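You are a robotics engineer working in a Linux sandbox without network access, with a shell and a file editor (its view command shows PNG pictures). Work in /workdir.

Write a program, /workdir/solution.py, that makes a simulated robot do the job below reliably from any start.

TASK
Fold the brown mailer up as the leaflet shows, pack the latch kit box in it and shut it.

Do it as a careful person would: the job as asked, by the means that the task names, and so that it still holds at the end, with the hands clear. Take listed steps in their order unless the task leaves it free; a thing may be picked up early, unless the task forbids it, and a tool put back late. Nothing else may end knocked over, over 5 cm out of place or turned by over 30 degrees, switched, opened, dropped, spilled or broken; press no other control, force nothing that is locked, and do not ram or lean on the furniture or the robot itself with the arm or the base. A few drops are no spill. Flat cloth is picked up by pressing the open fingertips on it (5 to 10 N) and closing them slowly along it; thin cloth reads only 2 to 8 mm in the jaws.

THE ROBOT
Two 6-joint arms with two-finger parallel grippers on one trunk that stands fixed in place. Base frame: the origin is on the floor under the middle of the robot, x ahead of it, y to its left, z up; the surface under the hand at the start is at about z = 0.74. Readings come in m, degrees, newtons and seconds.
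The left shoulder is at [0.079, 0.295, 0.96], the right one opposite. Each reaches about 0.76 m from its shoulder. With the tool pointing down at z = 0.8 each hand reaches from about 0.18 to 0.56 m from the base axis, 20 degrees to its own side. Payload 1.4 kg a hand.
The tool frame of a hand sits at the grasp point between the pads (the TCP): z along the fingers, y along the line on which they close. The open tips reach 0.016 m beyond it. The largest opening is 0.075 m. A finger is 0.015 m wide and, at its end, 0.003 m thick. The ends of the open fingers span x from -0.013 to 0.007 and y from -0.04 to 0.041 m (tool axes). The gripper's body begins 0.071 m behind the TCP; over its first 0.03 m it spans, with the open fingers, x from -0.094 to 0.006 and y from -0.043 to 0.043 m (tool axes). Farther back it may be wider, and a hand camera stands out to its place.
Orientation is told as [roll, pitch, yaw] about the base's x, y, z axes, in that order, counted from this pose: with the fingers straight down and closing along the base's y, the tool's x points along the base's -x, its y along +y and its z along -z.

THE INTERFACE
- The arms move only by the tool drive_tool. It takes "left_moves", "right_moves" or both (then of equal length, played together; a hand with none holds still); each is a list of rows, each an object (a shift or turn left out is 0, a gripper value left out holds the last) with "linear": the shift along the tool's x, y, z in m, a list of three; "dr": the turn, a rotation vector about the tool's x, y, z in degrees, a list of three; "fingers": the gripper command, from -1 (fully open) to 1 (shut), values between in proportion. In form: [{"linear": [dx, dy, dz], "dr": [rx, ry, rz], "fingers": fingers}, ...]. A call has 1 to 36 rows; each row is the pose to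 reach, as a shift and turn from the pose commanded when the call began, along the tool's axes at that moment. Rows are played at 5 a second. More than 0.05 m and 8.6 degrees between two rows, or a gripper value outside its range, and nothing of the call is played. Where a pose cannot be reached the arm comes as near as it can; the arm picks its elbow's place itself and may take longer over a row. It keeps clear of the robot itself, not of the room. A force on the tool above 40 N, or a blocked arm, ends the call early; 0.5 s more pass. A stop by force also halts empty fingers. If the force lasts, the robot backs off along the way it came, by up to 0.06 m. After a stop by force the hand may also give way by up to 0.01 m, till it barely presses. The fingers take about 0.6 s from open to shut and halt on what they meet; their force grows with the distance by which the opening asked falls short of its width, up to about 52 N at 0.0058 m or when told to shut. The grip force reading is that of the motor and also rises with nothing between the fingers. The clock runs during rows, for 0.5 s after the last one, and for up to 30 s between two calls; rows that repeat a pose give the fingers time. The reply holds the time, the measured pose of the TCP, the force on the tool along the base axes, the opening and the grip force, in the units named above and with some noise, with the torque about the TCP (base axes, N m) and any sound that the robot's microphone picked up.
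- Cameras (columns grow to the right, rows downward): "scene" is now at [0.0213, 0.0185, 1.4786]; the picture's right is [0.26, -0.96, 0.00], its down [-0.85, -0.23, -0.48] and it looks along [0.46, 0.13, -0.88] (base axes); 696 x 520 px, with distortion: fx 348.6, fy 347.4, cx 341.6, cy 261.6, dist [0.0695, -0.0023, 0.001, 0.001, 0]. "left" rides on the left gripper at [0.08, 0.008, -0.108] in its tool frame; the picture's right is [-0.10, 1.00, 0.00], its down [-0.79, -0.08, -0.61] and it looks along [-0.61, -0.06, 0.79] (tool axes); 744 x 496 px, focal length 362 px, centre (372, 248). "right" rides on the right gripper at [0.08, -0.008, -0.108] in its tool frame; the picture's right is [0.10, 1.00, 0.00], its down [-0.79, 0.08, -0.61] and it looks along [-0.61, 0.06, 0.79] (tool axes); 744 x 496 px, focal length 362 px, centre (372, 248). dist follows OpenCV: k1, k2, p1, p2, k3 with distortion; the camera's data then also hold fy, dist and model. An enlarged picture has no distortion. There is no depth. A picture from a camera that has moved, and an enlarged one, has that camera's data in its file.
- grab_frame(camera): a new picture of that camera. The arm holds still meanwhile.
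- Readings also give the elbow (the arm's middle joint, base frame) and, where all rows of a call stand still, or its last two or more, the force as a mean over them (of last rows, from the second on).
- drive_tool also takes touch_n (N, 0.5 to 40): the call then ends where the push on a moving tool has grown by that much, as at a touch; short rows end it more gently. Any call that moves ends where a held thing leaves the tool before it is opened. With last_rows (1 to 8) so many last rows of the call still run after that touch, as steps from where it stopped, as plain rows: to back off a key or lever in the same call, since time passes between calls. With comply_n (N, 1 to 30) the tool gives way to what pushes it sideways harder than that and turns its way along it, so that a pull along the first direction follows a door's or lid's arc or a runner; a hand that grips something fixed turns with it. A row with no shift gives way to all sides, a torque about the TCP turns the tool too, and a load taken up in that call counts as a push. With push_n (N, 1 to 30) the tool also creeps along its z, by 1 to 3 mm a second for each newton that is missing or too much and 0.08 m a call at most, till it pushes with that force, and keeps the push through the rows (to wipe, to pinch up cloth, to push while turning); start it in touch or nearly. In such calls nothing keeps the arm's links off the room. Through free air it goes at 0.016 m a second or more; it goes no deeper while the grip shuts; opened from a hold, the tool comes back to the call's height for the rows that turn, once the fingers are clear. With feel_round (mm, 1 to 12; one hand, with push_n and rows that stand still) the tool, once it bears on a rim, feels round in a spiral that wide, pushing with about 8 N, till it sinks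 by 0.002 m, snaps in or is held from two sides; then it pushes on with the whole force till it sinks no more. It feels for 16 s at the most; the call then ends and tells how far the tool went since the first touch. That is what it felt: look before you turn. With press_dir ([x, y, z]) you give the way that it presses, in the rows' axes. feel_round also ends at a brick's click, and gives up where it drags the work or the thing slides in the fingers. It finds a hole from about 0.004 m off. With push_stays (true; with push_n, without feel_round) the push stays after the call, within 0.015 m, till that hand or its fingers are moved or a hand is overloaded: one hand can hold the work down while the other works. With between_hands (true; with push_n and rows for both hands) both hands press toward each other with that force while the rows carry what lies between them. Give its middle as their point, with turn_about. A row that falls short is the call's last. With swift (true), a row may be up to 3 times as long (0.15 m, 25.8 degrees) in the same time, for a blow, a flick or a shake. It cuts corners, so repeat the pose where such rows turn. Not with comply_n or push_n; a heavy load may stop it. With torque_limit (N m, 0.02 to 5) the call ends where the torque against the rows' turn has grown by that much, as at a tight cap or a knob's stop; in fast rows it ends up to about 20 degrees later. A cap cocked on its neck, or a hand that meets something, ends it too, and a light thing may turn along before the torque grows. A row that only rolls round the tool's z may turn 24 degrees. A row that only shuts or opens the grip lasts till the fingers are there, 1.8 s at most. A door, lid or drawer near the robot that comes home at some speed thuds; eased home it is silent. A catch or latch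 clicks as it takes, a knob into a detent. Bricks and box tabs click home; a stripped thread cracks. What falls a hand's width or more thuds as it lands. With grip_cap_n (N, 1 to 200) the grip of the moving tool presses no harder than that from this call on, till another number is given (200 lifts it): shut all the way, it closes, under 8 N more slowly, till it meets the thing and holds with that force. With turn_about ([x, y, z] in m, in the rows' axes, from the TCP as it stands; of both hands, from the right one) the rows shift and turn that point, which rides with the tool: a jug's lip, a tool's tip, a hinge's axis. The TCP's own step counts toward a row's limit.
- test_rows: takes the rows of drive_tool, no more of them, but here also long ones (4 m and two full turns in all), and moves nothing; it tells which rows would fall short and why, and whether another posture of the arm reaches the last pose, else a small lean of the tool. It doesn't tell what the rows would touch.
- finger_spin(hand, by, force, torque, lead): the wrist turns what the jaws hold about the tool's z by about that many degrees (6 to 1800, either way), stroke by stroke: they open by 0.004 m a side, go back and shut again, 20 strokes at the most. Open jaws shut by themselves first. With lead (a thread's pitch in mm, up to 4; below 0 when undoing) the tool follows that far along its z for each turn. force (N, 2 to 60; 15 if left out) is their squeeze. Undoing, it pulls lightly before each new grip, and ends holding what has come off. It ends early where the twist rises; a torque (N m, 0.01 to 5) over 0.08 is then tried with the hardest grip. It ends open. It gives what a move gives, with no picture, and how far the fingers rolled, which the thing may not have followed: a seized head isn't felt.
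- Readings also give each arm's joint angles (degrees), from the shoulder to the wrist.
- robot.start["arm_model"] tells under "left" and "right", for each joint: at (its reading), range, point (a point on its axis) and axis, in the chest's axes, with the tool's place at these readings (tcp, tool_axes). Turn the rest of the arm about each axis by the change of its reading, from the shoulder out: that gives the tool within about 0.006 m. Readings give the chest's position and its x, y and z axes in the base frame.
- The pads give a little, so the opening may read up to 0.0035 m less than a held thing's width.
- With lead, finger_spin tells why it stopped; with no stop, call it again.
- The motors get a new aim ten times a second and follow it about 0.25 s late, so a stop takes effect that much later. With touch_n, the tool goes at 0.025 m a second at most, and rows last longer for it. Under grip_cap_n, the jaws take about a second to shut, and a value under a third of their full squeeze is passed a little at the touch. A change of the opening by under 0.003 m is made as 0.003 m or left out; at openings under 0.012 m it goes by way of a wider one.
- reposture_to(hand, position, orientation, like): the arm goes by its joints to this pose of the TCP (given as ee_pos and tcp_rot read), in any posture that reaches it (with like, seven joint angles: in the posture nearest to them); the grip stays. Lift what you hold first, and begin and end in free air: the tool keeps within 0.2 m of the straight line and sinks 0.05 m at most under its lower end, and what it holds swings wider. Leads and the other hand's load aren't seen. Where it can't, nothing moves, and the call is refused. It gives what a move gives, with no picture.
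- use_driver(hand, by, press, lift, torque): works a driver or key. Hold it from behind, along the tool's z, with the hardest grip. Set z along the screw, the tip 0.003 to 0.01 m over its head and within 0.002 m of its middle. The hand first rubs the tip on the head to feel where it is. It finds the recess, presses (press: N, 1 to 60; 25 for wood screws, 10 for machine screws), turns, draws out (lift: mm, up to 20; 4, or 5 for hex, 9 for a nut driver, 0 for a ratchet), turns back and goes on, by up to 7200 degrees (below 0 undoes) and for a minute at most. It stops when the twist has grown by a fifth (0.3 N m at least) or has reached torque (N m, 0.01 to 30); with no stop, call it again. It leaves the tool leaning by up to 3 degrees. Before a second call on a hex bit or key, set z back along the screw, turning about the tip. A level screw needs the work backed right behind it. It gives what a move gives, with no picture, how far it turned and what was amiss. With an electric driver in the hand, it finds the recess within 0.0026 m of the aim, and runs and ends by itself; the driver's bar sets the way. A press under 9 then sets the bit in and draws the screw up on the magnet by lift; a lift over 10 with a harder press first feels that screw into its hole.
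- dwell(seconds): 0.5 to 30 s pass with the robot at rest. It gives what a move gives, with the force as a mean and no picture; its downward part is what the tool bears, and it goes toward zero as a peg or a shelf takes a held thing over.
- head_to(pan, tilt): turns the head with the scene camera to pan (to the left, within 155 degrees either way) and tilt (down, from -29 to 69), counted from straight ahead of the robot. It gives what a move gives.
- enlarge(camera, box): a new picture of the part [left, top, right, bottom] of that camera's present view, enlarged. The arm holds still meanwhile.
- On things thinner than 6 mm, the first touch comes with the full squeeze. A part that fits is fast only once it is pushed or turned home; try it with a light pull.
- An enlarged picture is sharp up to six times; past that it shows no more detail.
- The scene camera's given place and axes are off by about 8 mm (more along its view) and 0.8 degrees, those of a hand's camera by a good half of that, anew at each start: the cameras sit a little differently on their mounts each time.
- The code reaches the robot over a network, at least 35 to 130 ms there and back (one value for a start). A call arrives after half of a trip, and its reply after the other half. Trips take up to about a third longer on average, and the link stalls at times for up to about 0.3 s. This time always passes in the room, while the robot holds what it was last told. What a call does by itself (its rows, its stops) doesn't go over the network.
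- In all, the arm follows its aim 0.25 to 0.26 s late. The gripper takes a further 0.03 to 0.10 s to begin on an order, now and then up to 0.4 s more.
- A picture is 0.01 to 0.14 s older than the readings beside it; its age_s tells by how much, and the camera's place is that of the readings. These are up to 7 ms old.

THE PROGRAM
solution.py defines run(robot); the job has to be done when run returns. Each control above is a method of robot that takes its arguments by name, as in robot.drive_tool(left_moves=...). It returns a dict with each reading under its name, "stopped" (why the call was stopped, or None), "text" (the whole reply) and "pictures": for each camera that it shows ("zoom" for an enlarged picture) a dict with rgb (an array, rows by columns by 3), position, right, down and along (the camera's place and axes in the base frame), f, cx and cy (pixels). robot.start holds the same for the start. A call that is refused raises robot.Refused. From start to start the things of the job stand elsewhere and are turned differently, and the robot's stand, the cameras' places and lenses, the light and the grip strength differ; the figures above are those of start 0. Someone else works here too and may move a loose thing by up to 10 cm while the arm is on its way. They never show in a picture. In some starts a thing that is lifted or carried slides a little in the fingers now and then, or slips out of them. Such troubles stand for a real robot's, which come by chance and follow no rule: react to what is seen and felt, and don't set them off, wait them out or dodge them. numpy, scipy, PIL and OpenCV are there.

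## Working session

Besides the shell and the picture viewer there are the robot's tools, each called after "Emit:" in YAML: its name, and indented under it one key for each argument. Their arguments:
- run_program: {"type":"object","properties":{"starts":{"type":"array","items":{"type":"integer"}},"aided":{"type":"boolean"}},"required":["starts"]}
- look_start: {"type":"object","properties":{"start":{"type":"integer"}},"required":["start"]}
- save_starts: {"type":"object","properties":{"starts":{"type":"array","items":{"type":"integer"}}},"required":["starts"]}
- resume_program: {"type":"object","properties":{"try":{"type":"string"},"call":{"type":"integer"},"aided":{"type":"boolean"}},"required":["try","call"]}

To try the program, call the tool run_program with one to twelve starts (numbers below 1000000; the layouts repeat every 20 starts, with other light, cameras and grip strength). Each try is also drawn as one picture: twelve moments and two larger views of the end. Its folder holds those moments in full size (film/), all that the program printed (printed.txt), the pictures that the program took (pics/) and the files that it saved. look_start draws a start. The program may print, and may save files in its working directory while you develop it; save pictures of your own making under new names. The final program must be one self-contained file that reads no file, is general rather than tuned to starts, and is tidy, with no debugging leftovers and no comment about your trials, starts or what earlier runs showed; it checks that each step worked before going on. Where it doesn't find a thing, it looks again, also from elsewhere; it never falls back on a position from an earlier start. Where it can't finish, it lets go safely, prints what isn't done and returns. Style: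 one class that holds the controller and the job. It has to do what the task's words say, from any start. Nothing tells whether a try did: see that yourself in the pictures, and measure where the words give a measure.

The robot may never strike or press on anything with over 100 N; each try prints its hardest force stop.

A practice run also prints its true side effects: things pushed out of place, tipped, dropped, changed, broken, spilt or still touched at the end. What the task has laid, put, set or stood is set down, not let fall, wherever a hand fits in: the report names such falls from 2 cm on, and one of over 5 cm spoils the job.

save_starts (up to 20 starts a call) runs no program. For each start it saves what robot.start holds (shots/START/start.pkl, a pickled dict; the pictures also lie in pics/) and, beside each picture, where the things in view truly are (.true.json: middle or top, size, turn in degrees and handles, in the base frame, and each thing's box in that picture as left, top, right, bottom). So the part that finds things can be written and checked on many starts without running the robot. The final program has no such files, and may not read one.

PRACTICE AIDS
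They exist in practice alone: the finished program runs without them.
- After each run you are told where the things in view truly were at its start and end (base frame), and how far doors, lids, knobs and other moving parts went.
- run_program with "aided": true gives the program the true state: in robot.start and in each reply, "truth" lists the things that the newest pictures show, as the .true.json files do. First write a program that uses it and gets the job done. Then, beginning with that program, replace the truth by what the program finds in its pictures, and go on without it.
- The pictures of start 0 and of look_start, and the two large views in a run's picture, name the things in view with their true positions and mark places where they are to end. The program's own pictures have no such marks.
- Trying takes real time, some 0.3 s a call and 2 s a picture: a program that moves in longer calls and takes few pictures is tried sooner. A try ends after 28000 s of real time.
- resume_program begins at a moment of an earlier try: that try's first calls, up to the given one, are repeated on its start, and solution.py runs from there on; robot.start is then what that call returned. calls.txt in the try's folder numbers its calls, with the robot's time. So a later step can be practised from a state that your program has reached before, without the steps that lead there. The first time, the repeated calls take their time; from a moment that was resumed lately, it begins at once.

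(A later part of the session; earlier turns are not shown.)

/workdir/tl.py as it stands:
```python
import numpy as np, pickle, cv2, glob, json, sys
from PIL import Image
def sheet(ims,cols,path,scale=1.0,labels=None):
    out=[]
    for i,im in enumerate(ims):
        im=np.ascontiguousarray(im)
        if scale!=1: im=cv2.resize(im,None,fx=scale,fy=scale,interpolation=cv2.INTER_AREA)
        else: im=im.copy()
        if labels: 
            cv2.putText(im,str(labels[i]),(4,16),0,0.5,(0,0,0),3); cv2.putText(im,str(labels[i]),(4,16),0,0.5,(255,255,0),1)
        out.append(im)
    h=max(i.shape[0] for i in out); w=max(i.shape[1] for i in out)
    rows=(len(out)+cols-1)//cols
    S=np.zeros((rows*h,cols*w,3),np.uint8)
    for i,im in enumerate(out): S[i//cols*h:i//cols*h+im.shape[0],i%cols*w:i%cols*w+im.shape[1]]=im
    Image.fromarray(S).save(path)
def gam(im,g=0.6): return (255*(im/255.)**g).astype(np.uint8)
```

Emit:
resume_program:
  try: "007_start12"
  call: 47
  aided: true

```text
start 12: the program ran to its end; ended at 115 s after 34 calls; force stops 0; side effects: spares mailer is still touched; picture: runs/012_start12/film.png
truly, at the start (base frame, m): brown mailer middle [0.387, 0.031, 0.741], turned -98.0 degrees; latch kit box middle [0.384, -0.291, 0.754], turned -95.0 degrees; brown mailer inside top [0.391, 0.03, 0.743], turned -98.0 degrees; brown mailer left front ear middle [0.316, 0.159, 0.741], turned to -0.0 degrees (shut 90.0, open 0.0); brown mailer front wall middle [0.298, 0.044, 0.741], turned to 0.0 degrees (shut 90.0, open 0.0); brown mailer left outer wall middle [0.405, 0.154, 0.741], turned to -0.0 degrees (shut 90.0, open 0.0); brown mailer left wall top middle [0.411, 0.189, 0.741], turned to 0.0 degrees (shut 90.0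, open 0.0); brown mailer left inner wall middle [0.416, 0.223, 0.741], turned to 0.0 degrees (shut 90.0, open 0.0); brown mailer left back ear middle [0.492, 0.132, 0.741], turned to 0.0 degrees (shut 90.0, open 0.0); brown mailer back wall middle [0.477, 0.017, 0.741], turned to -0.0 degrees (shut 90.0, open 0.0); brown mailer right front ear middle [0.282, -0.071, 0.741], turned to -0.0 degrees (shut 90.0, open 0.0); brown mailer right outer wall middle [0.369, -0.093, 0.741], turned to -0.0 degrees (shut 90.0, open 0.0); brown mailer right wall top middle [0.363, -0.127, 0.741], turned to 0.0 degrees (shut 90.0, open 0.0); brown mailer right back ear middle [0.458, -0.097, 0.741], turned to 0.0 degrees (shut 90.0, open 0.0); brown mailer left lid wing middle [0.581, 0.108, 0.741], turned to 0.0 degrees (shut 90.0, open 0.0); brown mailer lid middle [0.564, 0.004, 0.741], turned to -0.0 degrees (shut 90.0, open 0.0)
truly, at the end (base frame, m): brown mailer middle [0.387, 0.03, 0.741], turned -98.0 degrees; latch kit box middle [0.384, -0.291, 0.754], turned -95.0 degrees; brown mailer inside top [0.391, 0.03, 0.743], turned -98.0 degrees; brown mailer right outer wall middle [0.368, -0.093, 0.741], turned to 0.0 degrees (shut 90.0, open 0.0); brown mailer left inner wall middle [0.416, 0.222, 0.742], turned to 0.6 degrees (shut 90.0, open 0.0); brown mailer left wall top middle [0.41, 0.189, 0.742], turned to 0.4 degrees (shut 90.0, open 0.0); brown mailer front wall middle [0.298, 0.044, 0.742], turned to 0.1 degrees (shut 90.0, open 0.0); brown mailer right wall top middle [0.363, -0.128, 0.742], turned to -0.0 degrees (shut 90.0, open 0.0); brown mailer back wall middle [0.477, 0.017, 0.741], turned to 0.0 degrees (shut 90.0, open 0.0); brown mailer right front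 ear middle [0.282, -0.071, 0.742], turned to 0.0 degrees (shut 90.0, open 0.0); brown mailer right back ear middle [0.458, -0.098, 0.741], turned to 0.0 degrees (shut 90.0, open 0.0); brown mailer left outer wall middle [0.405, 0.154, 0.742], turned to 0.0 degrees (shut 90.0, open 0.0); brown mailer right inner wall middle [0.358, -0.162, 0.742], turned to -0.0 degrees (shut 90.0, open 0.0); brown mailer left back ear middle [0.492, 0.132, 0.742], turned to -0.0 degrees (shut 90.0, open 0.0); brown mailer left front ear middle [0.316, 0.159, 0.742], turned to -0.0 degrees (shut 90.0, open 0.0); brown mailer right lid wing middle [0.55, -0.1, 0.742], turned to 0.0 degrees (shut 90.0, open 0.0)
truly, parts that move: brown mailer left front ear turns from 90 (shut) to 0 (open) degrees: -0 at the start, -0 to -0 on the way, -0 at the end; brown mailer front wall turns from 90 (shut) to 0 (open) degrees: 0 at the start, 0 to 0.1 on the way, 0.1 at the end; brown mailer left outer wall turns from 90 (shut) to 0 (open) degrees: -0 at the start, -0 to 8.5 on the way, 0 at the end; brown mailer left wall top turns from 90 (shut) to 0 (open) degrees: 0 at the start, 0 to 4.3 on the way, 0.4 at the end; brown mailer left inner wall turns from 90 (shut) to 0 (open) degrees: 0 at the start, 0 to 3.8 on the way, 0.6 at the end; brown mailer left back ear turns from 90 (shut) to 0 (open) degrees: 0 at the start, 0 to 0 on the way, -0 at the end; brown mailer back wall turns from 90 (shut) to 0 (open) degrees: -0 at the start, -0 to -0 on the way, 0 at the end; brown mailer right front ear turns from 90 (shut) to 0 (open) degrees: -0 at the start, -0 to -0 on the way, 0 at the end
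-4.0, 1.0], 1, 0) | l:[-225.   -1.    1.] F[-3.  0.  1.] r:[54. -4.  1.] F[ 1. -1. 15.]
[closed5 lift] t=83.1 iL=1 oL=3 tL=2 | ([-9.0, -4.0, 1.0], 1, 0) | l:[-224.   -2.    8.] F[-4. -1. -0.] r:[54. -4.  1.] F[ 2. -1. 14.]
[closed5 lift] t=84.8 iL=4 oL=6 tL=4 | ([-9.0, -4.0, 1.0], 1, 0) | l:[-223.   -2.   20.] F[-2. -1. -1.] r:[54. -4.  1.] F[ 0.  0. 16.]
[closed5 off] t=85.8  | ([-9.0, -4.0, 1.0], 1, 0) | l:[-246.   -0.   29.] F[ 1.  1. -1.] r:[54. -4.  1.] F[ 1.  0. 14.]
[open15 push] t=89.0  | ([-9.0, -4.0, 1.0], 1, 0) | l:[-209.   -2.    5.] F[-4. -1.  2.] r:[54. -4.  1.] F[-0.  0. 14.]
[open15 lift] t=90.3 oL=2 | ([-9.0, -4.0, 1.0], 1, 0) | l:[-209.   -3.   12.] F[-4. -0. -1.] r:[54. -4.  1.] F[ 1. -0. 13.]
[open15 lift] t=91.9 iL=3 oL=6 tL=3 | ([-9.0, -4.0, 1.0], 1, 0) | l:[-207.   -3.   24.] F[-3. -1. -0.] r:[54. -4.  1.] F[ 1.  0. 15.]
[open15 off] t=92.9  | ([-9.0, -4.0, 1.0], 1, 0) | l:[-229.   -1.   33.] F[ 1.  0. -0.] r:[54. -4.  1.] F[ 2.  1. 14.]
[open30 push] t=96.4  | ([-9.0, -4.0, 1.0], 1, 0) | l:[-211.   -2.   10.] F[-4. -0.  2.] r:[54. -4.  1.] F[ 1. -0. 14.]
[open30 lift] t=97.6 oL=2 | ([-8.0, -4.0, 1.0], 1, 0) | l:[-210.   -1.   15.] F[-2.  0. -1.] r:[54. -4.  1.] F[ 1. -0. 14.]
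[open30 lift] t=99.3 iL=3 oL=5 tL=4 | ([-8.0, -4.0, 1.0], 1, 0) | l:[-209.   -2.   28.] F[-2. -0. -0.] r:[54. -4.  1.] F[ 0. -0. 14.]
[open30 off] t=100.4  | ([-8.0, -4.0, 1.0], 1, 0) | l:[-232.    2.   39.] F[0. 0. 1.] r:[54. -4.  1.] F[ 0. -0. 14.]
[open45 push] t=103.9  | ([-8.0, -4.0, 1.0], 1, 0) | l:[-213.   -1.   13.] F[-3.  1.  2.] r:[54. -4.  1.] F[ 1. -1. 15.]
[open45 lift] t=105.1 oL=2 | ([-8.0, -4.0, 1.0], 1, 0) | l:[-213.   -1.   18.] F[-3.  1. -1.] r:[54. -4.  1.] F[ 1.  0. 14.]
[open45 lift] t=106.7 iL=1 tL=1 | ([-8.0, -4.0, 1.0], 1, 0) | l:[-200.   -7.   36.] F[-0.  1. -0.] r:[54. -4.  1.] F[ 1. -0. 14.]
[open45 off] t=107.8 iL=1 tL=1 | ([-8.0, -4.0, 1.0], 1, 0) | l:[-234.    1.   42.] F[ 1. -2.  0.] r:[54. -4.  1.] F[ 0.  1. 14.]
[open55 push] t=111.0 iL=1 oL=1 tL=1 | ([-8.0, -4.0, 1.0], 1, 0) | l:[-211.   -2.   15.] F[ 0. -0.  1.] r:[54. -4.  1.] F[ 1. -0. 15.]
[open55 lift] t=112.2 iL=2 oL=5 tL=2 | ([-8.0, -4.0, 1.0], 1, 0) | l:[-206.   -5.   24.] F[-3.  3. -1.] r:[54. -4.  1.] F[ 0. -0. 15.]
[open55 lift] t=113.9 iL=4 oL=8 tL=4 | ([-8.0, -4.0, 1.0], 1, 0) | l:[-204.   -5.   36.] F[-2.  0. -1.] r:[54. -4.  1.] F[ 1. -2. 15.]
[open55 off] t=114.9  | ([-8.0, -4.0, 1.0], 1, 0) | l:[-236.    2.   46.] F[ 1. -2.  0.] r:[54. -4.  1.] F[ 2. -1. 15.]
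```

```bash
cd /workdir && ls && cat mk.sh && cat src/00_base.py
```

```text
exp
mk.sh
old
pics
runs
shots
show.py
solution.py
src
start0
tl.py
v
#!/bin/bash
# build a development solution.py: mk.sh exp/<file>.py
cd /workdir; cat src/[0-8]*.py src/90_dev.py $1 > solution.py; python3 -c "import ast;ast.parse(open('solution.py').read())"
"""Fold a roll-end mailer, pack the latch kit box in it and shut it.

Lengths in the mailer's frame are in mm: u runs to the right along the hinge of the lid, v from
the front wall to the back wall, w up from the table. The base frame is in metres. A hand's pose
is that of the point between its fingertips.
"""
from types import SimpleNamespace

import cv2
import numpy as np
from scipy.optimize import least_squares
from scipy.spatial.transform import Rotation

HANDS = ("left", "right")
SIDE = {"left": -1, "right": 1}
TABLE = 0.74
CARD = 2.8
ROW_TIME = 0.2

# The arm: its six joints among the seven readings, the fingertips in the tool frame, and how far
# friction keeps each joint behind its command.
JOINTS = [0, 1, 3, 4, 5, 6]
TOOL_DOWN = np.diag([-1.0, 1.0, -1.0])
TIP = np.array([0.007, 0.0, 0.014])
LAG = np.radians([0.25, 0.75, 0.65, 0.5, 0.45, 0.4])
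STIFFNESS = np.array([80.0, 80.0, 80.0, 10.0, 10.0, 10.0])
# What lies between the motors and the links: give under weight (rad per N m) and play (rad).
GIVE = np.array([0.0, 0.76, 0.47, 5.3, 5.8, 0.0]) * 1e-3
PLAY_BY_MOTION = np.array([3.3, 1.1, 0.5, 0.5, 1.15, 1.1]) * 1e-3
PLAY_BY_WEIGHT = np.array([0.0, 0.0, 0.0, 2.0, 2.0, 0.0]) * 1e-3
# An arm's own errors, as mean and spread: six joint zeros, the shift and the tilt of its foot,
# the fingers' place across the tool, and the turn of the hand camera.
ERROR_MEAN = np.array([0, 5, 2.5, 0, 0, 0, 0, 0, -0.7, 0, 0, -1.1, 0, 0, 0]) * 1e-3
ERROR_SPREAD = np.array([20, 6, 7, 25, 25, 40, 15, 15, 1.5, 3, 20, 0.8, 6, 6, 6]) * 1e-3

# The right half of the flat blank's outline.
HALF_BLANK = np.array([
    (0, -110.5), (5.5, -112.2), (9.5, -116.3), (11, -121.8), (90, -121.8), (90, -120.3),
    (119, -118.3), (144, -104.5), (144, -66), (140, -62), (156.3, -60.6), (156.3, -56.5),
    (223.5, -53.5), (223.5, 53.5), (156.3, 56.5), (156.3, 60.6), (140, 62), (144, 66),
    (144, 104.5), (119, 118.3), (90, 120.3), (82, 124), (91, 125.5), (100, 131), (109, 139),
    (118, 149), (127, 160), (135.5, 173), (135.5, 212), (82.2, 230.5), (82.2, 236.5),
    (77.3, 236.5), (77.3, 270), (75.5, 279), (70.5, 286.7), (63, 291.7), (54, 293.5), (0, 293.5)])
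BLANK = np.vstack([HALF_BLANK, (HALF_BLANK * [-1, 1])[-2:0:-1]])
SLOTS = [np.array([(84.3, 18.6), (84.3, 43.2), (88.7, 43.2), (88.7, 18.6)])[::a * b] * [a, b]
         for a in (1, -1) for b in (1, -1)]


class Unfinished(Exception):
    """A step of the job could not be done."""


def unit(v):
    v = np.asarray(v, float)
    return v / np.linalg.norm(v)


def cross(a, b):
    return np.stack([a[..., 1] * b[..., 2] - a[..., 2] * b[..., 1],
                     a[..., 2] * b[..., 0] - a[..., 0] * b[..., 2],
                     a[..., 0] * b[..., 1] - a[..., 1] * b[..., 0]], -1)


def turn(vector):
    return cv2.Rodrigues(np.asarray(vector, float))[0]


def turn_vector(rotation):
    return Rotation.from_matrix(rotation).as_rotvec()


def read_pose(reply, hand):
    rotation = Rotation.from_euler("xyz", reply[hand + "_tcp_rot"], degrees=True).as_matrix()
    return np.array(reply[hand + "_ee_pos"]), rotation @ TOOL_DOWN


def read_arm(start, hand):
    model, chest = start["arm_model"][hand], np.array(start["chest position"])
    axes = np.array(model["axis"])[JOINTS]
    at = np.radians(model["at"])[JOINTS]
    return SimpleNamespace(
        at=at, limits=np.radians(model["range"])[JOINTS],
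        points=np.array(model["point"])[JOINTS] + chest,
        axes=axes / np.linalg.norm(axes, axis=1)[:, None], tcp=np.array(model["tcp"]) + chest,
        tool=Rotation.from_matrix(np.array(model["tool_axes"]).T).as_matrix(),
        error=ERROR_MEAN.copy(), aim=at.copy(), way=np.zeros(6), trim=np.zeros(6),
        command=read_pose(start, hand), opening=0.075, force=np.zeros(3))


def chain(arm, q):
    """The TCP, the tool's axes, and each joint's point and axis, as the motors read them."""
    rotation, shift = np.eye(3), np.zeros(3)
    points, axes = np.empty((6, 3)), np.empty((6, 3))
    for i in range(6):
        points[i], axes[i] = rotation @ arm.points[i] + shift, rotation @ arm.axes[i]
        rotation = rotation @ turn(arm.axes[i] * (q[i] - arm.at[i]))
        shift = points[i] - rotation @ arm.points[i]
    return rotation @ arm.tcp + shift, rotation @ arm.tool, points, axes


def error_terms(arm, q, way):
    """The fingertips' pose as read, its Jacobian, and its error: a known part, and one column
    for each of the arm's own errors."""
    tcp, tool, points, axes = chain(arm, q)
    tip = tcp + tool @ TIP
    jacobian = np.vstack([cross(axes, tip - points).T, axes.T])
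    masses = np.array([0.0, 1.47, 0.98, 0.47, 0.4, 0.7])[:, None]
    centres = np.array([points[0], (points[1] + points[2]) / 2, (points[2] + points[3]) / 2,
                        (points[3] + points[5]) / 2, points[5], tcp + tool @ [-0.04, 0, -0.09]])
    levers = (np.cumsum((masses * centres)[::-1], 0)[::-1]
              - np.cumsum(masses[::-1], 0)[::-1] * points)
    weight = 9.81 * (axes[:, 1] * levers[:, 0] - axes[:, 0] * levers[:, 1])
    known = jacobian @ (GIVE * weight + PLAY_BY_WEIGHT * np.tanh(weight / 0.1)
                        - PLAY_BY_MOTION * way)
    known[:3] += (0.0004 * tool[:, 2] - 0.0011 * np.array([axes[1, 1], -axes[1, 0], 0.0])
                  - 0.002 * (points[3] - points[1]))
    columns = np.zeros((6, 12))
    columns[:, :6] = jacobian
    columns[:3, 6:9] = np.eye(3)
    columns[:3, 9:11] = cross(np.eye(3)[:2], tip - points[0]).T
    columns[3:5, 9:11] = np.eye(2)
    columns[:3, 11] = tool[:, 0]
    return tip, tool, jacobian, known, columns


def true_pose(arm, q, way):
    tip, tool, jacobian, known, columns = error_terms(arm, q, way)
    error = known + columns @ arm.error[:12]
    return tip + error[:3], turn(error[3:]) @ tool, jacobian


def solve_joints(arm, tip, tool, q, way=0.0, as_read=False):
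    """Joint readings near q for a pose, and by how much (m) they miss it. The tool's turn
    yields before its place."""
    q = q.copy()
    scale = np.array([1, 1, 1, 0.05, 0.05, 0.05])
    for _ in range(40):
        if as_read:
            at, axes, points, joint_axes = chain(arm, q)
            jacobian = np.vstack([cross(joint_axes, at - points).T, joint_axes.T])
        else:
            at, axes, jacobian = true_pose(arm, q, way)
        miss = np.r_[tip - at, turn_vector(tool @ axes.T)] * scale
        jacobian = jacobian * scale[:, None]
        pull = jacobian.T @ miss
        margin = 0.0 if as_read else 0.03
        low, high = arm.limits[:, 0] + margin, arm.limits[:, 1] - margin
        jacobian[:, ((q <= low) & (pull < 0)) | ((q >= high) & (pull > 0))] = 0
        step = np.linalg.solve(jacobian.T @ jacobian + 1e-6 * np.eye(6), jacobian.T @ miss)
        largest = np.abs(step).max()
        q = np.clip(q + step * min(1.0, 0.4 / max(largest, 1e-9)), low, high)
        if largest < 2e-4:
            break
    return q, float(np.linalg.norm(miss))


def goal(place, axes, opening=0.0, force=(0, 0, 0)):
    """Where a hand is to be, how far open (mm), and how it is to push there (N)."""
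    return np.array(place, float), axes, opening, np.array(force, float)


def tool_axes(along, camera):
    """The tool frame with its fingers pointing `along` and its camera on the side `camera`."""
    z = unit(along)
    x = unit(camera - (camera @ z) * z)
    return np.column_stack([x, cross(z, x), z])


def to_base(frame, points):
    """Points of a frame (x, y, yaw) on the table, given in mm, in the base frame."""
    return np.asarray(points, float) @ turn([0, 0, frame[2]]).T / 1000 + [*frame[:2], TABLE]


def to_frame(frame, points):
    return (np.asarray(points, float) - [*frame[:2], TABLE]) @ turn([0, 0, frame[2]]) * 1000


def lifted(outline, w):
    outline = np.asarray(outline, float)
    return np.concatenate([outline, np.full(outline.shape[:-1] + (1,), float(w))], -1)


def moved(picture, correction):
    """The picture with its camera shifted and turned by `correction`."""
    rotation = turn(correction[3:6])
    return {**picture, "position": picture["position"] + correction[:3],
            **{key: rotation @ picture[key] for key in ("right", "down", "along")}}


def project(picture, points):
    offset = points - picture["position"]
    depth = np.maximum(offset @ picture["along"], 1e-3)
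    x, y = offset @ picture["right"] / depth, offset @ picture["down"] / depth
    if "dist" in picture:
        k1, k2, p1, p2, k3 = picture["dist"]
        r = np.minimum(x * x + y * y, 4.0)
        gain = 1 + r * (k1 + r * (k2 + r * k3))
        x, y = (x * gain + 2 * p1 * x * y + p2 * (r + 2 * x * x),
                y * gain + p1 * (r + 2 * y * y) + 2 * p2 * x * y)
    return np.stack([picture["cx"] + picture["f"] * x,
                     picture["cy"] + picture.get("fy", picture["f"]) * y], -1)


def sample(image, pixels):
    pixels = pixels.astype(np.float32)
    return cv2.remap(image, pixels[..., 0], pixels[..., 1], cv2.INTER_LINEAR,
                     borderMode=cv2.BORDER_REPLICATE)


def warmth(rgb):
    """High on brown card, low on the bench and on the robot."""
    smooth = cv2.GaussianBlur(rgb.astype(np.float32), (0, 0), 0.7)
    return smooth[..., 0] - 0.5 * (smooth[..., 1] + smooth[..., 2])


def blank_edges():
    """Points along the blank's plain edges, with their outward normals."""
    points, normals = [], []
    for outline in [BLANK] + SLOTS:
        for a, b in zip(outline, np.roll(outline, -1, 0)):
            count = int(np.linalg.norm(b - a) / 4)
            for k in range(count if count > 1 else 0):
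                u, v = a + (b - a) * (k + 0.5) / count
                at_tab = abs(u) > 222 and 17 < abs(v) < 45
                at_cut = (135 < abs(u) < 150 and 58 < abs(v) < 64
                          or 80 < abs(u) < 100 and 118 < v < 132)
                if not (at_tab or at_cut):
                    points.append((u, v, CARD))
                    normals.append(unit([b[1] - a[1], a[0] - b[0], 0]))
    return np.array(points), np.array(normals)


def match_edges(picture, image, points, normals, reach, hidden=None):
    """Where, within `reach` pixels of each edge point, the image falls off most steeply outward.
    Gives the points that found an edge, with the edge's pixel and normal."""
    at = project(picture, points)
    along = project(picture, points + 0.001 * cross(normals, np.array([0.0, 0, 1]))) - at
    out = along[:, ::-1] * [1, -1] / np.maximum(np.linalg.norm(along, axis=1), 1e-9)[:, None]
    out *= np.sign(np.sum(out * (project(picture, points + 0.001 * normals) - at), 1))[:, None]
    seen = np.all((at > 4) & (at < np.array(image.shape[::-1]) - 5), 1)
    if hidden is not None:
        seen[seen] = ~hidden[at[seen, 1].astype(int), at[seen, 0].astype(int)]
    index = np.flatnonzero(seen)
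    if len(index) < 20:
        return index[:0], at[:0], out[:0]
    at, out = at[index], out[index]
    steps = np.arange(-reach - 3, reach + 3.01, 0.5)
    profile = sample(image, at[:, None] + out[:, None] * steps[:, None])
    fall, steps = profile[:, :-4] - profile[:, 4:], steps[2:-2]
    best = (fall * (1 - 0.4 * (steps / (reach + 3)) ** 2))[:, 1:-1].argmax(1) + 1
    before, peak, after = (fall[np.arange(len(at)), best + k] for k in (-1, 0, 1))
    fine = np.clip(0.5 * (before - after) / np.minimum(before - 2 * peak + after, -1e-6), -1, 1)
    good = peak > max(3.0, 0.3 * np.percentile(peak, 75))
    return index[good], (at + out * (steps[best] + 0.5 * fine)[:, None])[good], out[good]


def fit_blank(picture, frame, spread, reaches, hidden=None):
    """Fit the flat blank's outline to a picture by correcting the camera (6 values) and the
    blank's frame (3 values), each by about its `spread`."""
    image, x, spread = warmth(picture["rgb"]), np.zeros(9), np.array(spread)
    points, normals = blank_edges()
    for reach in reaches:
        now = frame + x[6:]
        index, pixels, out = match_edges(moved(picture, x), image, to_base(now, points),
                                         normals @ turn([0, 0, now[2]]).T, reach, hidden)
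        if len(index) < 50:
            return None

        def misses(y):
            at = project(moved(picture, y * spread), to_base(frame + (y * spread)[6:], points[index]))
            return np.r_[np.sum((at - pixels) * out, 1), 0.5 * y]

        fit = least_squares(misses, x / spread, loss="cauchy", f_scale=max(0.5, reach / 5),
                            x_scale="jac", max_nfev=15)
        x = fit.x * spread
    close = np.abs(fit.fun[:-9]) < 1.2
    slope = fit.jac[:-9, :6] / spread[:6]
    return SimpleNamespace(camera=x[:6], frame=frame + x[6:], share=close.mean(),
                           count=int(close.sum()), information=slope.T @ slope)


def search_blank(picture):
    """The frame of the flat blank anywhere on the table, roughly, and how well it matches."""
    cell, half = 0.005, 64
    x, y = np.meshgrid(np.arange(-0.2, 1.05, cell), np.arange(-0.7, 0.9, cell))
    rgb = cv2.GaussianBlur(picture["rgb"].astype(np.float32), (0, 0), 1.0)
    tint = np.clip((rgb[..., 0] - rgb[..., 2]) / (rgb.sum(2) + 60), -0.05, 0.2)
    plan = sample(tint, project(picture, np.stack([x, y, np.full_like(x, TABLE)], -1)))
    best = (-1.0, None)
    for yaw in np.radians(np.arange(-180, 180, 4)):
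        shape = np.zeros((2 * half + 1, 2 * half + 1), np.uint8)
        corners = to_base((0, 0, yaw), lifted(BLANK, 0))[:, :2] / cell + half
        cv2.fillPoly(shape, [np.round(corners * 16).astype(np.int32)], 1, shift=4)
        ring = cv2.dilate(shape, np.ones((7, 7), np.uint8)) - shape
        rim = shape - cv2.erode(shape, np.ones((7, 7), np.uint8))
        kernel = (0.5 * rim / rim.sum() + 0.5 * shape / shape.sum() - ring / ring.sum())
        score = cv2.matchTemplate(plan, kernel.astype(np.float32), cv2.TM_CCORR)
        row, column = np.unravel_index(score.argmax(), score.shape)
        if score[row, column] > best[0]:
            at = (row + half, column + half)
            best = (float(score[row, column]), np.array([x[at], y[at], yaw]))
    return best[1], best[0]


def gripper_mask(hand):
    """Where a hand's own open gripper may stand in its camera's picture."""
    outline = np.array([(270, 180), (310, 190), (310, 380), (440, 380), (440, 330), (450, 170),
                        (505, 170), (565, 260), (744, 370), (744, 496), (75, 496), (80, 385),
                        (210, 255)])
    if hand == "right":
        outline = outline * [-1, 1] + [744, 0]
    return cv2.fillPoly(np.zeros((496, 744), np.uint8), [outline.astype(np.int32)], 1) > 0


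def find_fingertips(pictures, tool):
    """The middle of the open fingertips, as the first picture's camera is said to see it."""
    left, top, zoom = 200, 150, 4
    grey = np.percentile([p["rgb"][top:top + 120, left:left + 350].mean(2) for p in pictures], 75, 0)
    grey = cv2.resize(grey.astype(np.float32), None, fx=zoom, fy=zoom, interpolation=cv2.INTER_CUBIC)
    picture, rays = pictures[0], []
    for start in (0, 175 * zoom):
        part = grey[:, start:start + 175 * zoom]
        level = (np.percentile(part[-60:], 12) + np.median(part[:100])) / 2
        labels = cv2.connectedComponents((part < level).astype(np.uint8))[1]
        if not labels[-1].any():
            return None
        rows, columns = np.nonzero(labels == np.bincount(labels[-1][labels[-1] > 0]).argmax())
        end = (rows > rows.min() + 3) & (rows <= rows.min() + 8)
        x = left + (start + columns[end].mean() + 0.5) / zoom - 0.5
        y = top + (rows.min() + 0.5) / zoom - 0.5
        rays.append(picture["along"] + (picture["right"] * (x - picture["cx"])
                                        + picture["down"] * (y - picture["cy"])) / picture["f"])
    span = np.column_stack([-rays[0], rays[1]])
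    depths = np.linalg.lstsq(span, 0.078 * tool[:, 1], rcond=None)[0]
    if np.linalg.norm(span @ depths - 0.078 * tool[:, 1]) > 0.002:
        return None
    return picture["position"] + (depths[0] * rays[0] + depths[1] * rays[1]) / 2
```

```bash
cd /workdir && cat src/20_control.py && cat src/90_dev.py && ls exp runs && cat show.py
```

```text
class MailerJob:
    """The controller of the two arms, and the job."""

    def __init__(self, robot):
        self.robot = robot
        self.reply = robot.start
        self.arms = {hand: read_arm(robot.start, hand) for hand in HANDS}
        self.scene = robot.start["pictures"]["scene"]
        self.scene_error = np.zeros(6)
        self.frame = None

    # ---- Moving ----

    def joints(self, hand):
        rough = np.radians(self.reply[hand + "_joint angles"])[JOINTS]
        return solve_joints(self.arms[hand], *read_pose(self.reply, hand), rough, as_read=True)[0]

    def where(self, hand):
        """Where the fingertips are, in the mailer's frame."""
        arm = self.arms[hand]
        return to_frame(self.frame, true_pose(arm, self.joints(hand), arm.way)[0])

    def play(self, plans, **options):
        """Play rows of (joint aims, opening, force). Each joint is led by its lag and by what
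        the force bends it. Tells whether all rows were played."""
        count = max(len(plan) for plan in plans.values())
        size = int(np.ceil(count / np.ceil(count / 36)))
        for first in range(0, count, size):
            moves = {}
            for hand, plan in plans.items():
                arm, rows = self.arms[hand], []
                origin, axes = arm.command
                for k in range(first, min(first + size, count)):
                    q, arm.opening, arm.force = plan[min(k, len(plan) - 1)]
                    arm.way = np.clip(arm.way + (q - arm.aim) / 0.002, -1, 1)
                    arm.aim = q
                    lead = LAG * arm.way + arm.trim
                    if arm.force.any():
                        lead = lead + arm.force @ error_terms(arm, q, 0.0)[2][:3] / STIFFNESS
                    arm.command = chain(arm, q + lead)[:2]
                    rows.append({"linear": (axes.T @ (arm.command[0] - origin)).tolist(),
                                 "dr": np.degrees(turn_vector(axes.T @ arm.command[1])).tolist(),
                                 "fingers": float(np.clip(1 - arm.opening / 0.0375, -1, 1))})
                moves[hand + "_moves"] = rows
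            self.reply = self.robot.drive_tool(**moves, **options)
            if self.reply["stopped"]:
                for hand in plans:
                    arm = self.arms[hand]
                    arm.aim, arm.command = self.joints(hand), read_pose(self.reply, hand)
                    arm.way, arm.trim, arm.force = np.zeros(6), np.zeros(6), np.zeros(3)
                return False
        return True

    def move(self, speed=80.0, **goals):
        """Move hands in straight lines through goals (place, axes, opening) of the mailer's
        frame, at `speed` mm a second. Two hands reach their goals in step."""
        options = {key: goals.pop(key) for key in list(goals) if key not in HANDS}
        yaw = turn([0, 0, self.frame[2]])
        plans = {hand: [] for hand in goals}
        state = {hand: (*true_pose(self.arms[hand], self.arms[hand].aim, 0.0)[:2],
                        self.arms[hand].opening, self.arms[hand].force) for hand in goals}
        for k in range(max(len(way) for way in goals.values())):
            ends, count = {}, 1
            for hand, way in goals.items():
                place, axes, opening, force = way[min(k, len(way) - 1)]
                ends[hand] = (to_base(self.frame, place), yaw @ axes, opening / 1000, yaw @ force)
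                gap = np.linalg.norm(ends[hand][0] - state[hand][0]) * 1000
                angle = np.linalg.norm(turn_vector(ends[hand][1] @ state[hand][1].T))
                count = max(count, gap / (speed * ROW_TIME), np.degrees(angle) / 6,
                            abs(ends[hand][2] - state[hand][2]) / 0.02,
                            np.linalg.norm(ends[hand][3] - state[hand][3]) / 2)
            count = int(np.ceil(count - 0.01))
            for hand, plan in plans.items():
                arm, (p0, r0, o0, f0), (p1, r1, o1, f1) = self.arms[hand], state[hand], ends[hand]
                spin = turn_vector(r1 @ r0.T)
                for share in np.arange(1, count + 1) / count:
                    q, miss = solve_joints(arm, p0 + share * (p1 - p0), turn(share * spin) @ r0,
                                           plan[-1][0] if plan else arm.aim, arm.way * 0)
                    if miss > 0.02:
                        raise Unfinished(f"the {hand} arm does not reach its place")
                    plan.append((q, o0 + share * (o1 - o0), f0 + share * (f1 - f0)))
            state = ends
        return self.play(plans, **options)

    def swing(self, **goals):
        """Move arms by their joints to (joint aims, opening in mm)."""
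        count = 1
        for hand, (q, _) in goals.items():
            arm = self.arms[hand]
            poses = [chain(arm, arm.aim + (q - arm.aim) * k / 10)[:2] for k in range(11)]
            for (p0, r0), (p1, r1) in zip(poses, poses[1:]):
                count = max(count, 10 * np.linalg.norm(p1 - p0) / 0.036,
                            10 * np.degrees(np.linalg.norm(turn_vector(r1 @ r0.T))) / 6.5)
        count = int(np.ceil(count))
        return self.play({hand: [(self.arms[hand].aim + (q - self.arms[hand].aim) * k / count,
                                  opening / 1000, np.zeros(3)) for k in range(1, count + 1)]
                          for hand, (q, opening) in goals.items()})

    def posture(self, hand, place, axes):
        arm = self.arms[hand]
        return solve_joints(arm, to_base(self.frame, place), turn([0, 0, self.frame[2]]) @ axes,
                            arm.at)

    def park(self, *hands, opening=0.0):
        """Take hands to their own sides, out of the scene camera's view of the work."""
        goals = {}
        for hand in hands:
            arm = self.arms[hand]
            tip = np.array([0.24, -0.44 * SIDE[hand], 0.95])
            goals[hand] = (solve_joints(arm, tip, TOOL_DOWN, arm.at)[0], opening)
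        self.swing(**goals)

    # ---- Looking ----

    def look(self, points, margin=12):
        """An enlarged, corrected picture of the scene round some points of the base frame."""
        pixels = project(moved(self.scene, self.scene_error), points)
        low, high = pixels.min(0) - margin, pixels.max(0) + margin
        size = np.array([4, 3]) * max(29, *((high - low) / [4, 3]))
        size = np.minimum(size, [692, 519])
        corner = np.clip((low + high - size) / 2, 0, [696, 520] - size)
        box = [int(v) for v in (*corner, *(corner + size))]
        picture = self.robot.enlarge(camera="scene", box=box)["pictures"]["zoom"]
        return moved(picture, self.scene_error)

    def find_blank(self):
        """Find the flat blank, and correct the scene camera by its known shape."""
        for pan, tilt in (None, None), (10, 60), (35, 55), (-20, 55):
            if pan is not None:
                self.reply = self.robot.head_to(pan=pan, tilt=tilt)
            self.scene = self.robot.grab_frame(camera="scene")["pictures"]["scene"]
            self.scene_error = np.zeros(6)
            frame, _ = search_blank(self.scene)
            picture = self.look(to_base(frame, lifted(BLANK, 0)))
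            fit = fit_blank(picture, frame, [0.008] * 3 + [0.012] * 3 + [0.05, 0.05, 0.2],
                            (24, 16, 8, 4, 3))
            if fit and fit.share > 0.7 and fit.count > 200:
                self.frame, self.scene_error = fit.frame, fit.camera
                return
        raise Unfinished("the flat mailer was not found")

    def view_postures(self, hand):
        """Varied postures in which a hand's camera sees the blank."""
        arm, postures = self.arms[hand], []
        centre = to_base(self.frame, (25 * SIDE[hand], 35, 0))
        outward = unit((centre - arm.points[0]) * [1, 1, 0])
        for roll, lean, side in ((-75, 20, 0), (-40, 35, -25), (0, 10, 0), (0, 40, 0),
                                 (40, 30, 25), (75, 20, 0), (100, 35, -15)):
            for extra in range(0, 45, 5):
                along = (turn(outward * np.radians(side * SIDE[hand]))
                         @ (outward * np.tan(np.radians(lean + extra)) - [0, 0, 1]))
                tool = tool_axes(along, -outward) @ turn([0, 0, np.radians(roll * SIDE[hand])])
                sight = tool @ unit([-0.38, 0, 0.92])
                tip = centre - 0.31 * sight - tool @ ([0.08, 0, -0.108] - TIP)
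                q, miss = solve_joints(arm, tip, tool, arm.at)
                if miss < 0.001 and tip[2] > TABLE + 0.07 and tip[0] > 0.2:
                    postures.append(q)
                    break
        return postures

    def calibrate(self, hand):
        """Learn an arm's errors from its camera's views of the flat blank."""
        arm, views = self.arms[hand], []
        for q in self.view_postures(hand):
            self.swing(**{hand: (q, 75.0)})
            self.reply = self.robot.dwell(seconds=0.5)
            picture = self.robot.grab_frame(camera=hand)["pictures"][hand]
            fit = fit_blank(picture, self.frame, [0.03] * 3 + [0.1] * 3 + [1e-6] * 3,
                            (40, 30, 20, 12, 6, 3, 3), gripper_mask(hand))
            views.append((picture, fit, self.joints(hand), arm.way.copy()))
        tcp, tool = chain(arm, views[0][2])[:2]
        seen = find_fingertips([view[0] for view in views], tool)
        views = [view for view in views if view[1] and view[1].share > 0.75]
        if seen is None or len(views) < 4:
            return False
        seen, equations = tool.T @ (seen - tcp), []
        for picture, fit, q, way in views:
            tip, tool, _, known, columns = error_terms(arm, q, way)
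            lever = tip + tool @ (seen - TIP) - picture["position"]
            found = picture["position"] + fit.camera[:3] + turn(fit.camera[3:]) @ lever
            carry = np.eye(6)
            carry[:3, 3:] = -cross(np.eye(3), lever)
            doubt = (0.25 * carry @ np.linalg.inv(fit.information) @ carry.T
                     + np.diag([0.0004] * 3 + [0.0015] * 3) ** 2)
            equations.append((np.hstack([columns, np.vstack([np.zeros((3, 3)), tool])]),
                              np.r_[found - tip, fit.camera[3:]] - known, np.linalg.inv(doubt)))
        trust = np.ones(len(equations))
        for _ in range(5):
            normal, right = np.diag(ERROR_SPREAD ** -2.0), ERROR_MEAN / ERROR_SPREAD ** 2
            for share, (a, b, weight) in zip(trust, equations):
                normal, right = normal + share * a.T @ weight @ a, right + share * a.T @ weight @ b
            error = np.linalg.solve(normal, right)
            trust = [1 / (1 + (a @ error - b) @ weight @ (a @ error - b) / 20)
                     for a, b, weight in equations]
        misses = [np.linalg.norm((a @ error - b)[:3]) for a, b, _ in equations]
        self.note("calibration", hand, np.round(np.array(misses) * 1000, 1), np.round(seen * 1000, 1))
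        arm.error = error
        return np.median(misses) < 0.002

    def note(self, *a):
        print(*a)

import pickle, os, time, glob
from PIL import Image
np.set_printoptions(precision=1, suppress=True, linewidth=200)
SHORT={'front wall':'F','back wall':'B','lid':'lid','tuck flap':'tuck','left front ear':'eLF','right front ear':'eRF','left back ear':'eLB','right back ear':'eRB','left outer wall':'oL','right outer wall':'oR','left wall top':'tL','right wall top':'tR','left inner wall':'iL','right inner wall':'iR','left lid wing':'wL','right lid wing':'wR'}
class Counting:
    def __init__(s, robot, n=0): s.r, s.n, s.start, s.Refused, s.truth = robot, n, robot.start, robot.Refused, {}
    def __getattr__(s, k):
        f = getattr(s.r, k)
        def g(**kw):
            s.n += 1
            r = f(**kw)
            for t in r.get('truth', []) or []: s.truth[t['name']] = t
            if r.get('stopped'): print('   STOPPED call', s.n, r['stopped'][:150])
            for key in r:
                if any(w in key for w in ('sound', 'short', 'heard', 'micro', 'clear', 'reach')): print('   call', s.n, key, ':', str(r[key])[:200])
            return r
        return g
class Dev(MailerJob):
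    def save(self, name):
        pickle.dump((self.robot.n, {k: v for k, v in self.__dict__.items() if k not in ('robot','shots')}), open(f'cp_{name}.pkl', 'wb'))
        print('CHECKPOINT', name, 'call', self.robot.n, 't', self.reply['clock'])
    def load(self, path):
        self.robot.n, d = pickle.load(open('/workdir/runs/' + path, 'rb')); self.__dict__.update(d)
        for a in self.arms.values(): a.__dict__.setdefault('force', np.zeros(3))
    def angles(self):
        return {SHORT.get(n[13:], n[13:]): t['now'] for n, t in self.robot.truth.items() if 'now' in t}
    def snap(self, tag, box=None, cam=None):
        self.robot.truth = {}
        if cam: pic = self.robot.grab_frame(camera=cam)['pictures'][cam]
        else:
            box = box or ((-230, 230), (-125, 200), (0, 120))
            pic = self.look(to_base(self.frame, [(u, v, w) for u in box[0] for v in box[1] for w in box[2]]), 0)
        self.__dict__.setdefault('shots', []).append((tag, pic, self.frame.copy(), dict(self.robot.truth), {h: (self.joints(h), self.arms[h].opening) for h in HANDS}))
        pickle.dump(self.shots, open('shots.pkl', 'wb'))
        self.ang(tag)
        return pic
    def ang(self, tag):
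        m = self.robot.truth.get('brown mailer'); a = self.angles()
        print(f'[{tag}] t={self.reply["clock"]}', ' '.join(f'{k}={a[k]:.0f}' for k in sorted(a) if abs(a[k]) > .9), '|', m and (to_frame(self.frame, m['centre']).round(0).tolist(), round(m['yaw'] - np.degrees(self.frame[2])), m['tilt']),
              '|', *[f'{h[0]}:{self.where(h).round(0)} F{(np.array(self.reply[h + "_ft_force"]) @ turn([0,0,self.frame[2]])).round(0)}' for h in HANDS if self.where(h)[2] < 190])
def run(robot):
    if 'scene' in robot.start.get('pictures', {}) and 'arm_model' in robot.start: job = Dev(Counting(robot))
    else: job = Dev.__new__(Dev); job.robot = Counting(robot)
    experiment(job)
def A(az, tilt, roll=0):
    """fingers lean by tilt, pointing toward azimuth az (deg from +u); roll 0: camera on the leaning-toward side (up), 180: camera under"""
    d = np.array([np.cos(np.radians(az)), np.sin(np.radians(az)), 0.0])
    t = np.radians(tilt)
    return tool_axes(d*np.sin(t) - [0, 0, np.cos(t)], d*np.cos(t) + [0, 0, np.sin(t)]) @ turn([0, 0, np.radians(roll)])
def goto(j, **g):
    o = {}
    for h, (p, R, op) in g.items():
        q, miss = j.posture(h, p, R); print('goto', h, np.degrees(q).round(0), 'miss %.1f' % (miss*1000)); o[h] = (q, op)
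    j.swing(**o)
G=goal
def O(az, tilt, cam):
    """fingers lean by tilt toward azimuth az; camera side at azimuth cam"""
    c = np.array([np.cos(np.radians(cam)), np.sin(np.radians(cam)), 0.0])
    return turn(np.radians(tilt)*np.array([np.sin(np.radians(az)), -np.cos(np.radians(az)), 0])) @ tool_axes([0, 0, -1], c)
def low(place, R, op, f=(0,0,0)):
    """goal that puts the lower finger's pad tip at place"""
    y = R[:,1] * (1 if R[2,1] > 0 else -1)
    return goal(np.array(place, float) + y*op/2, R, op, f)
exp:
cal.py
p1.py
p2.py

runs:
002_start9
003_start9
004_start11
004_start12
005_start12
006_start1
006_start13
006_start16
006_start3
007_start12
008_start12
009_start12
010_start12
011_start12
012_start12
from tl import *
import os
if os.path.exists('v/a.png'): os.remove('v/a.png')
run=sorted(glob.glob('runs/*'))[-1] if len(sys.argv)<2 or sys.argv[1]=='-' else 'runs/'+sys.argv[1]
S=pickle.load(open(run+'/shots.pkl','rb'))
if len(sys.argv)>2: S=eval('[S[i] for i in np.r_[%s]]'%sys.argv[2])
n=len(S); cols=2 if n<=4 else 3 if n<=9 else 4
sheet([gam(s[1]['rgb'],.75) for s in S],cols,'v/a.png',{2:.9,3:.7,4:.55}[cols],[s[0] for s in S]); print(run,n)
```

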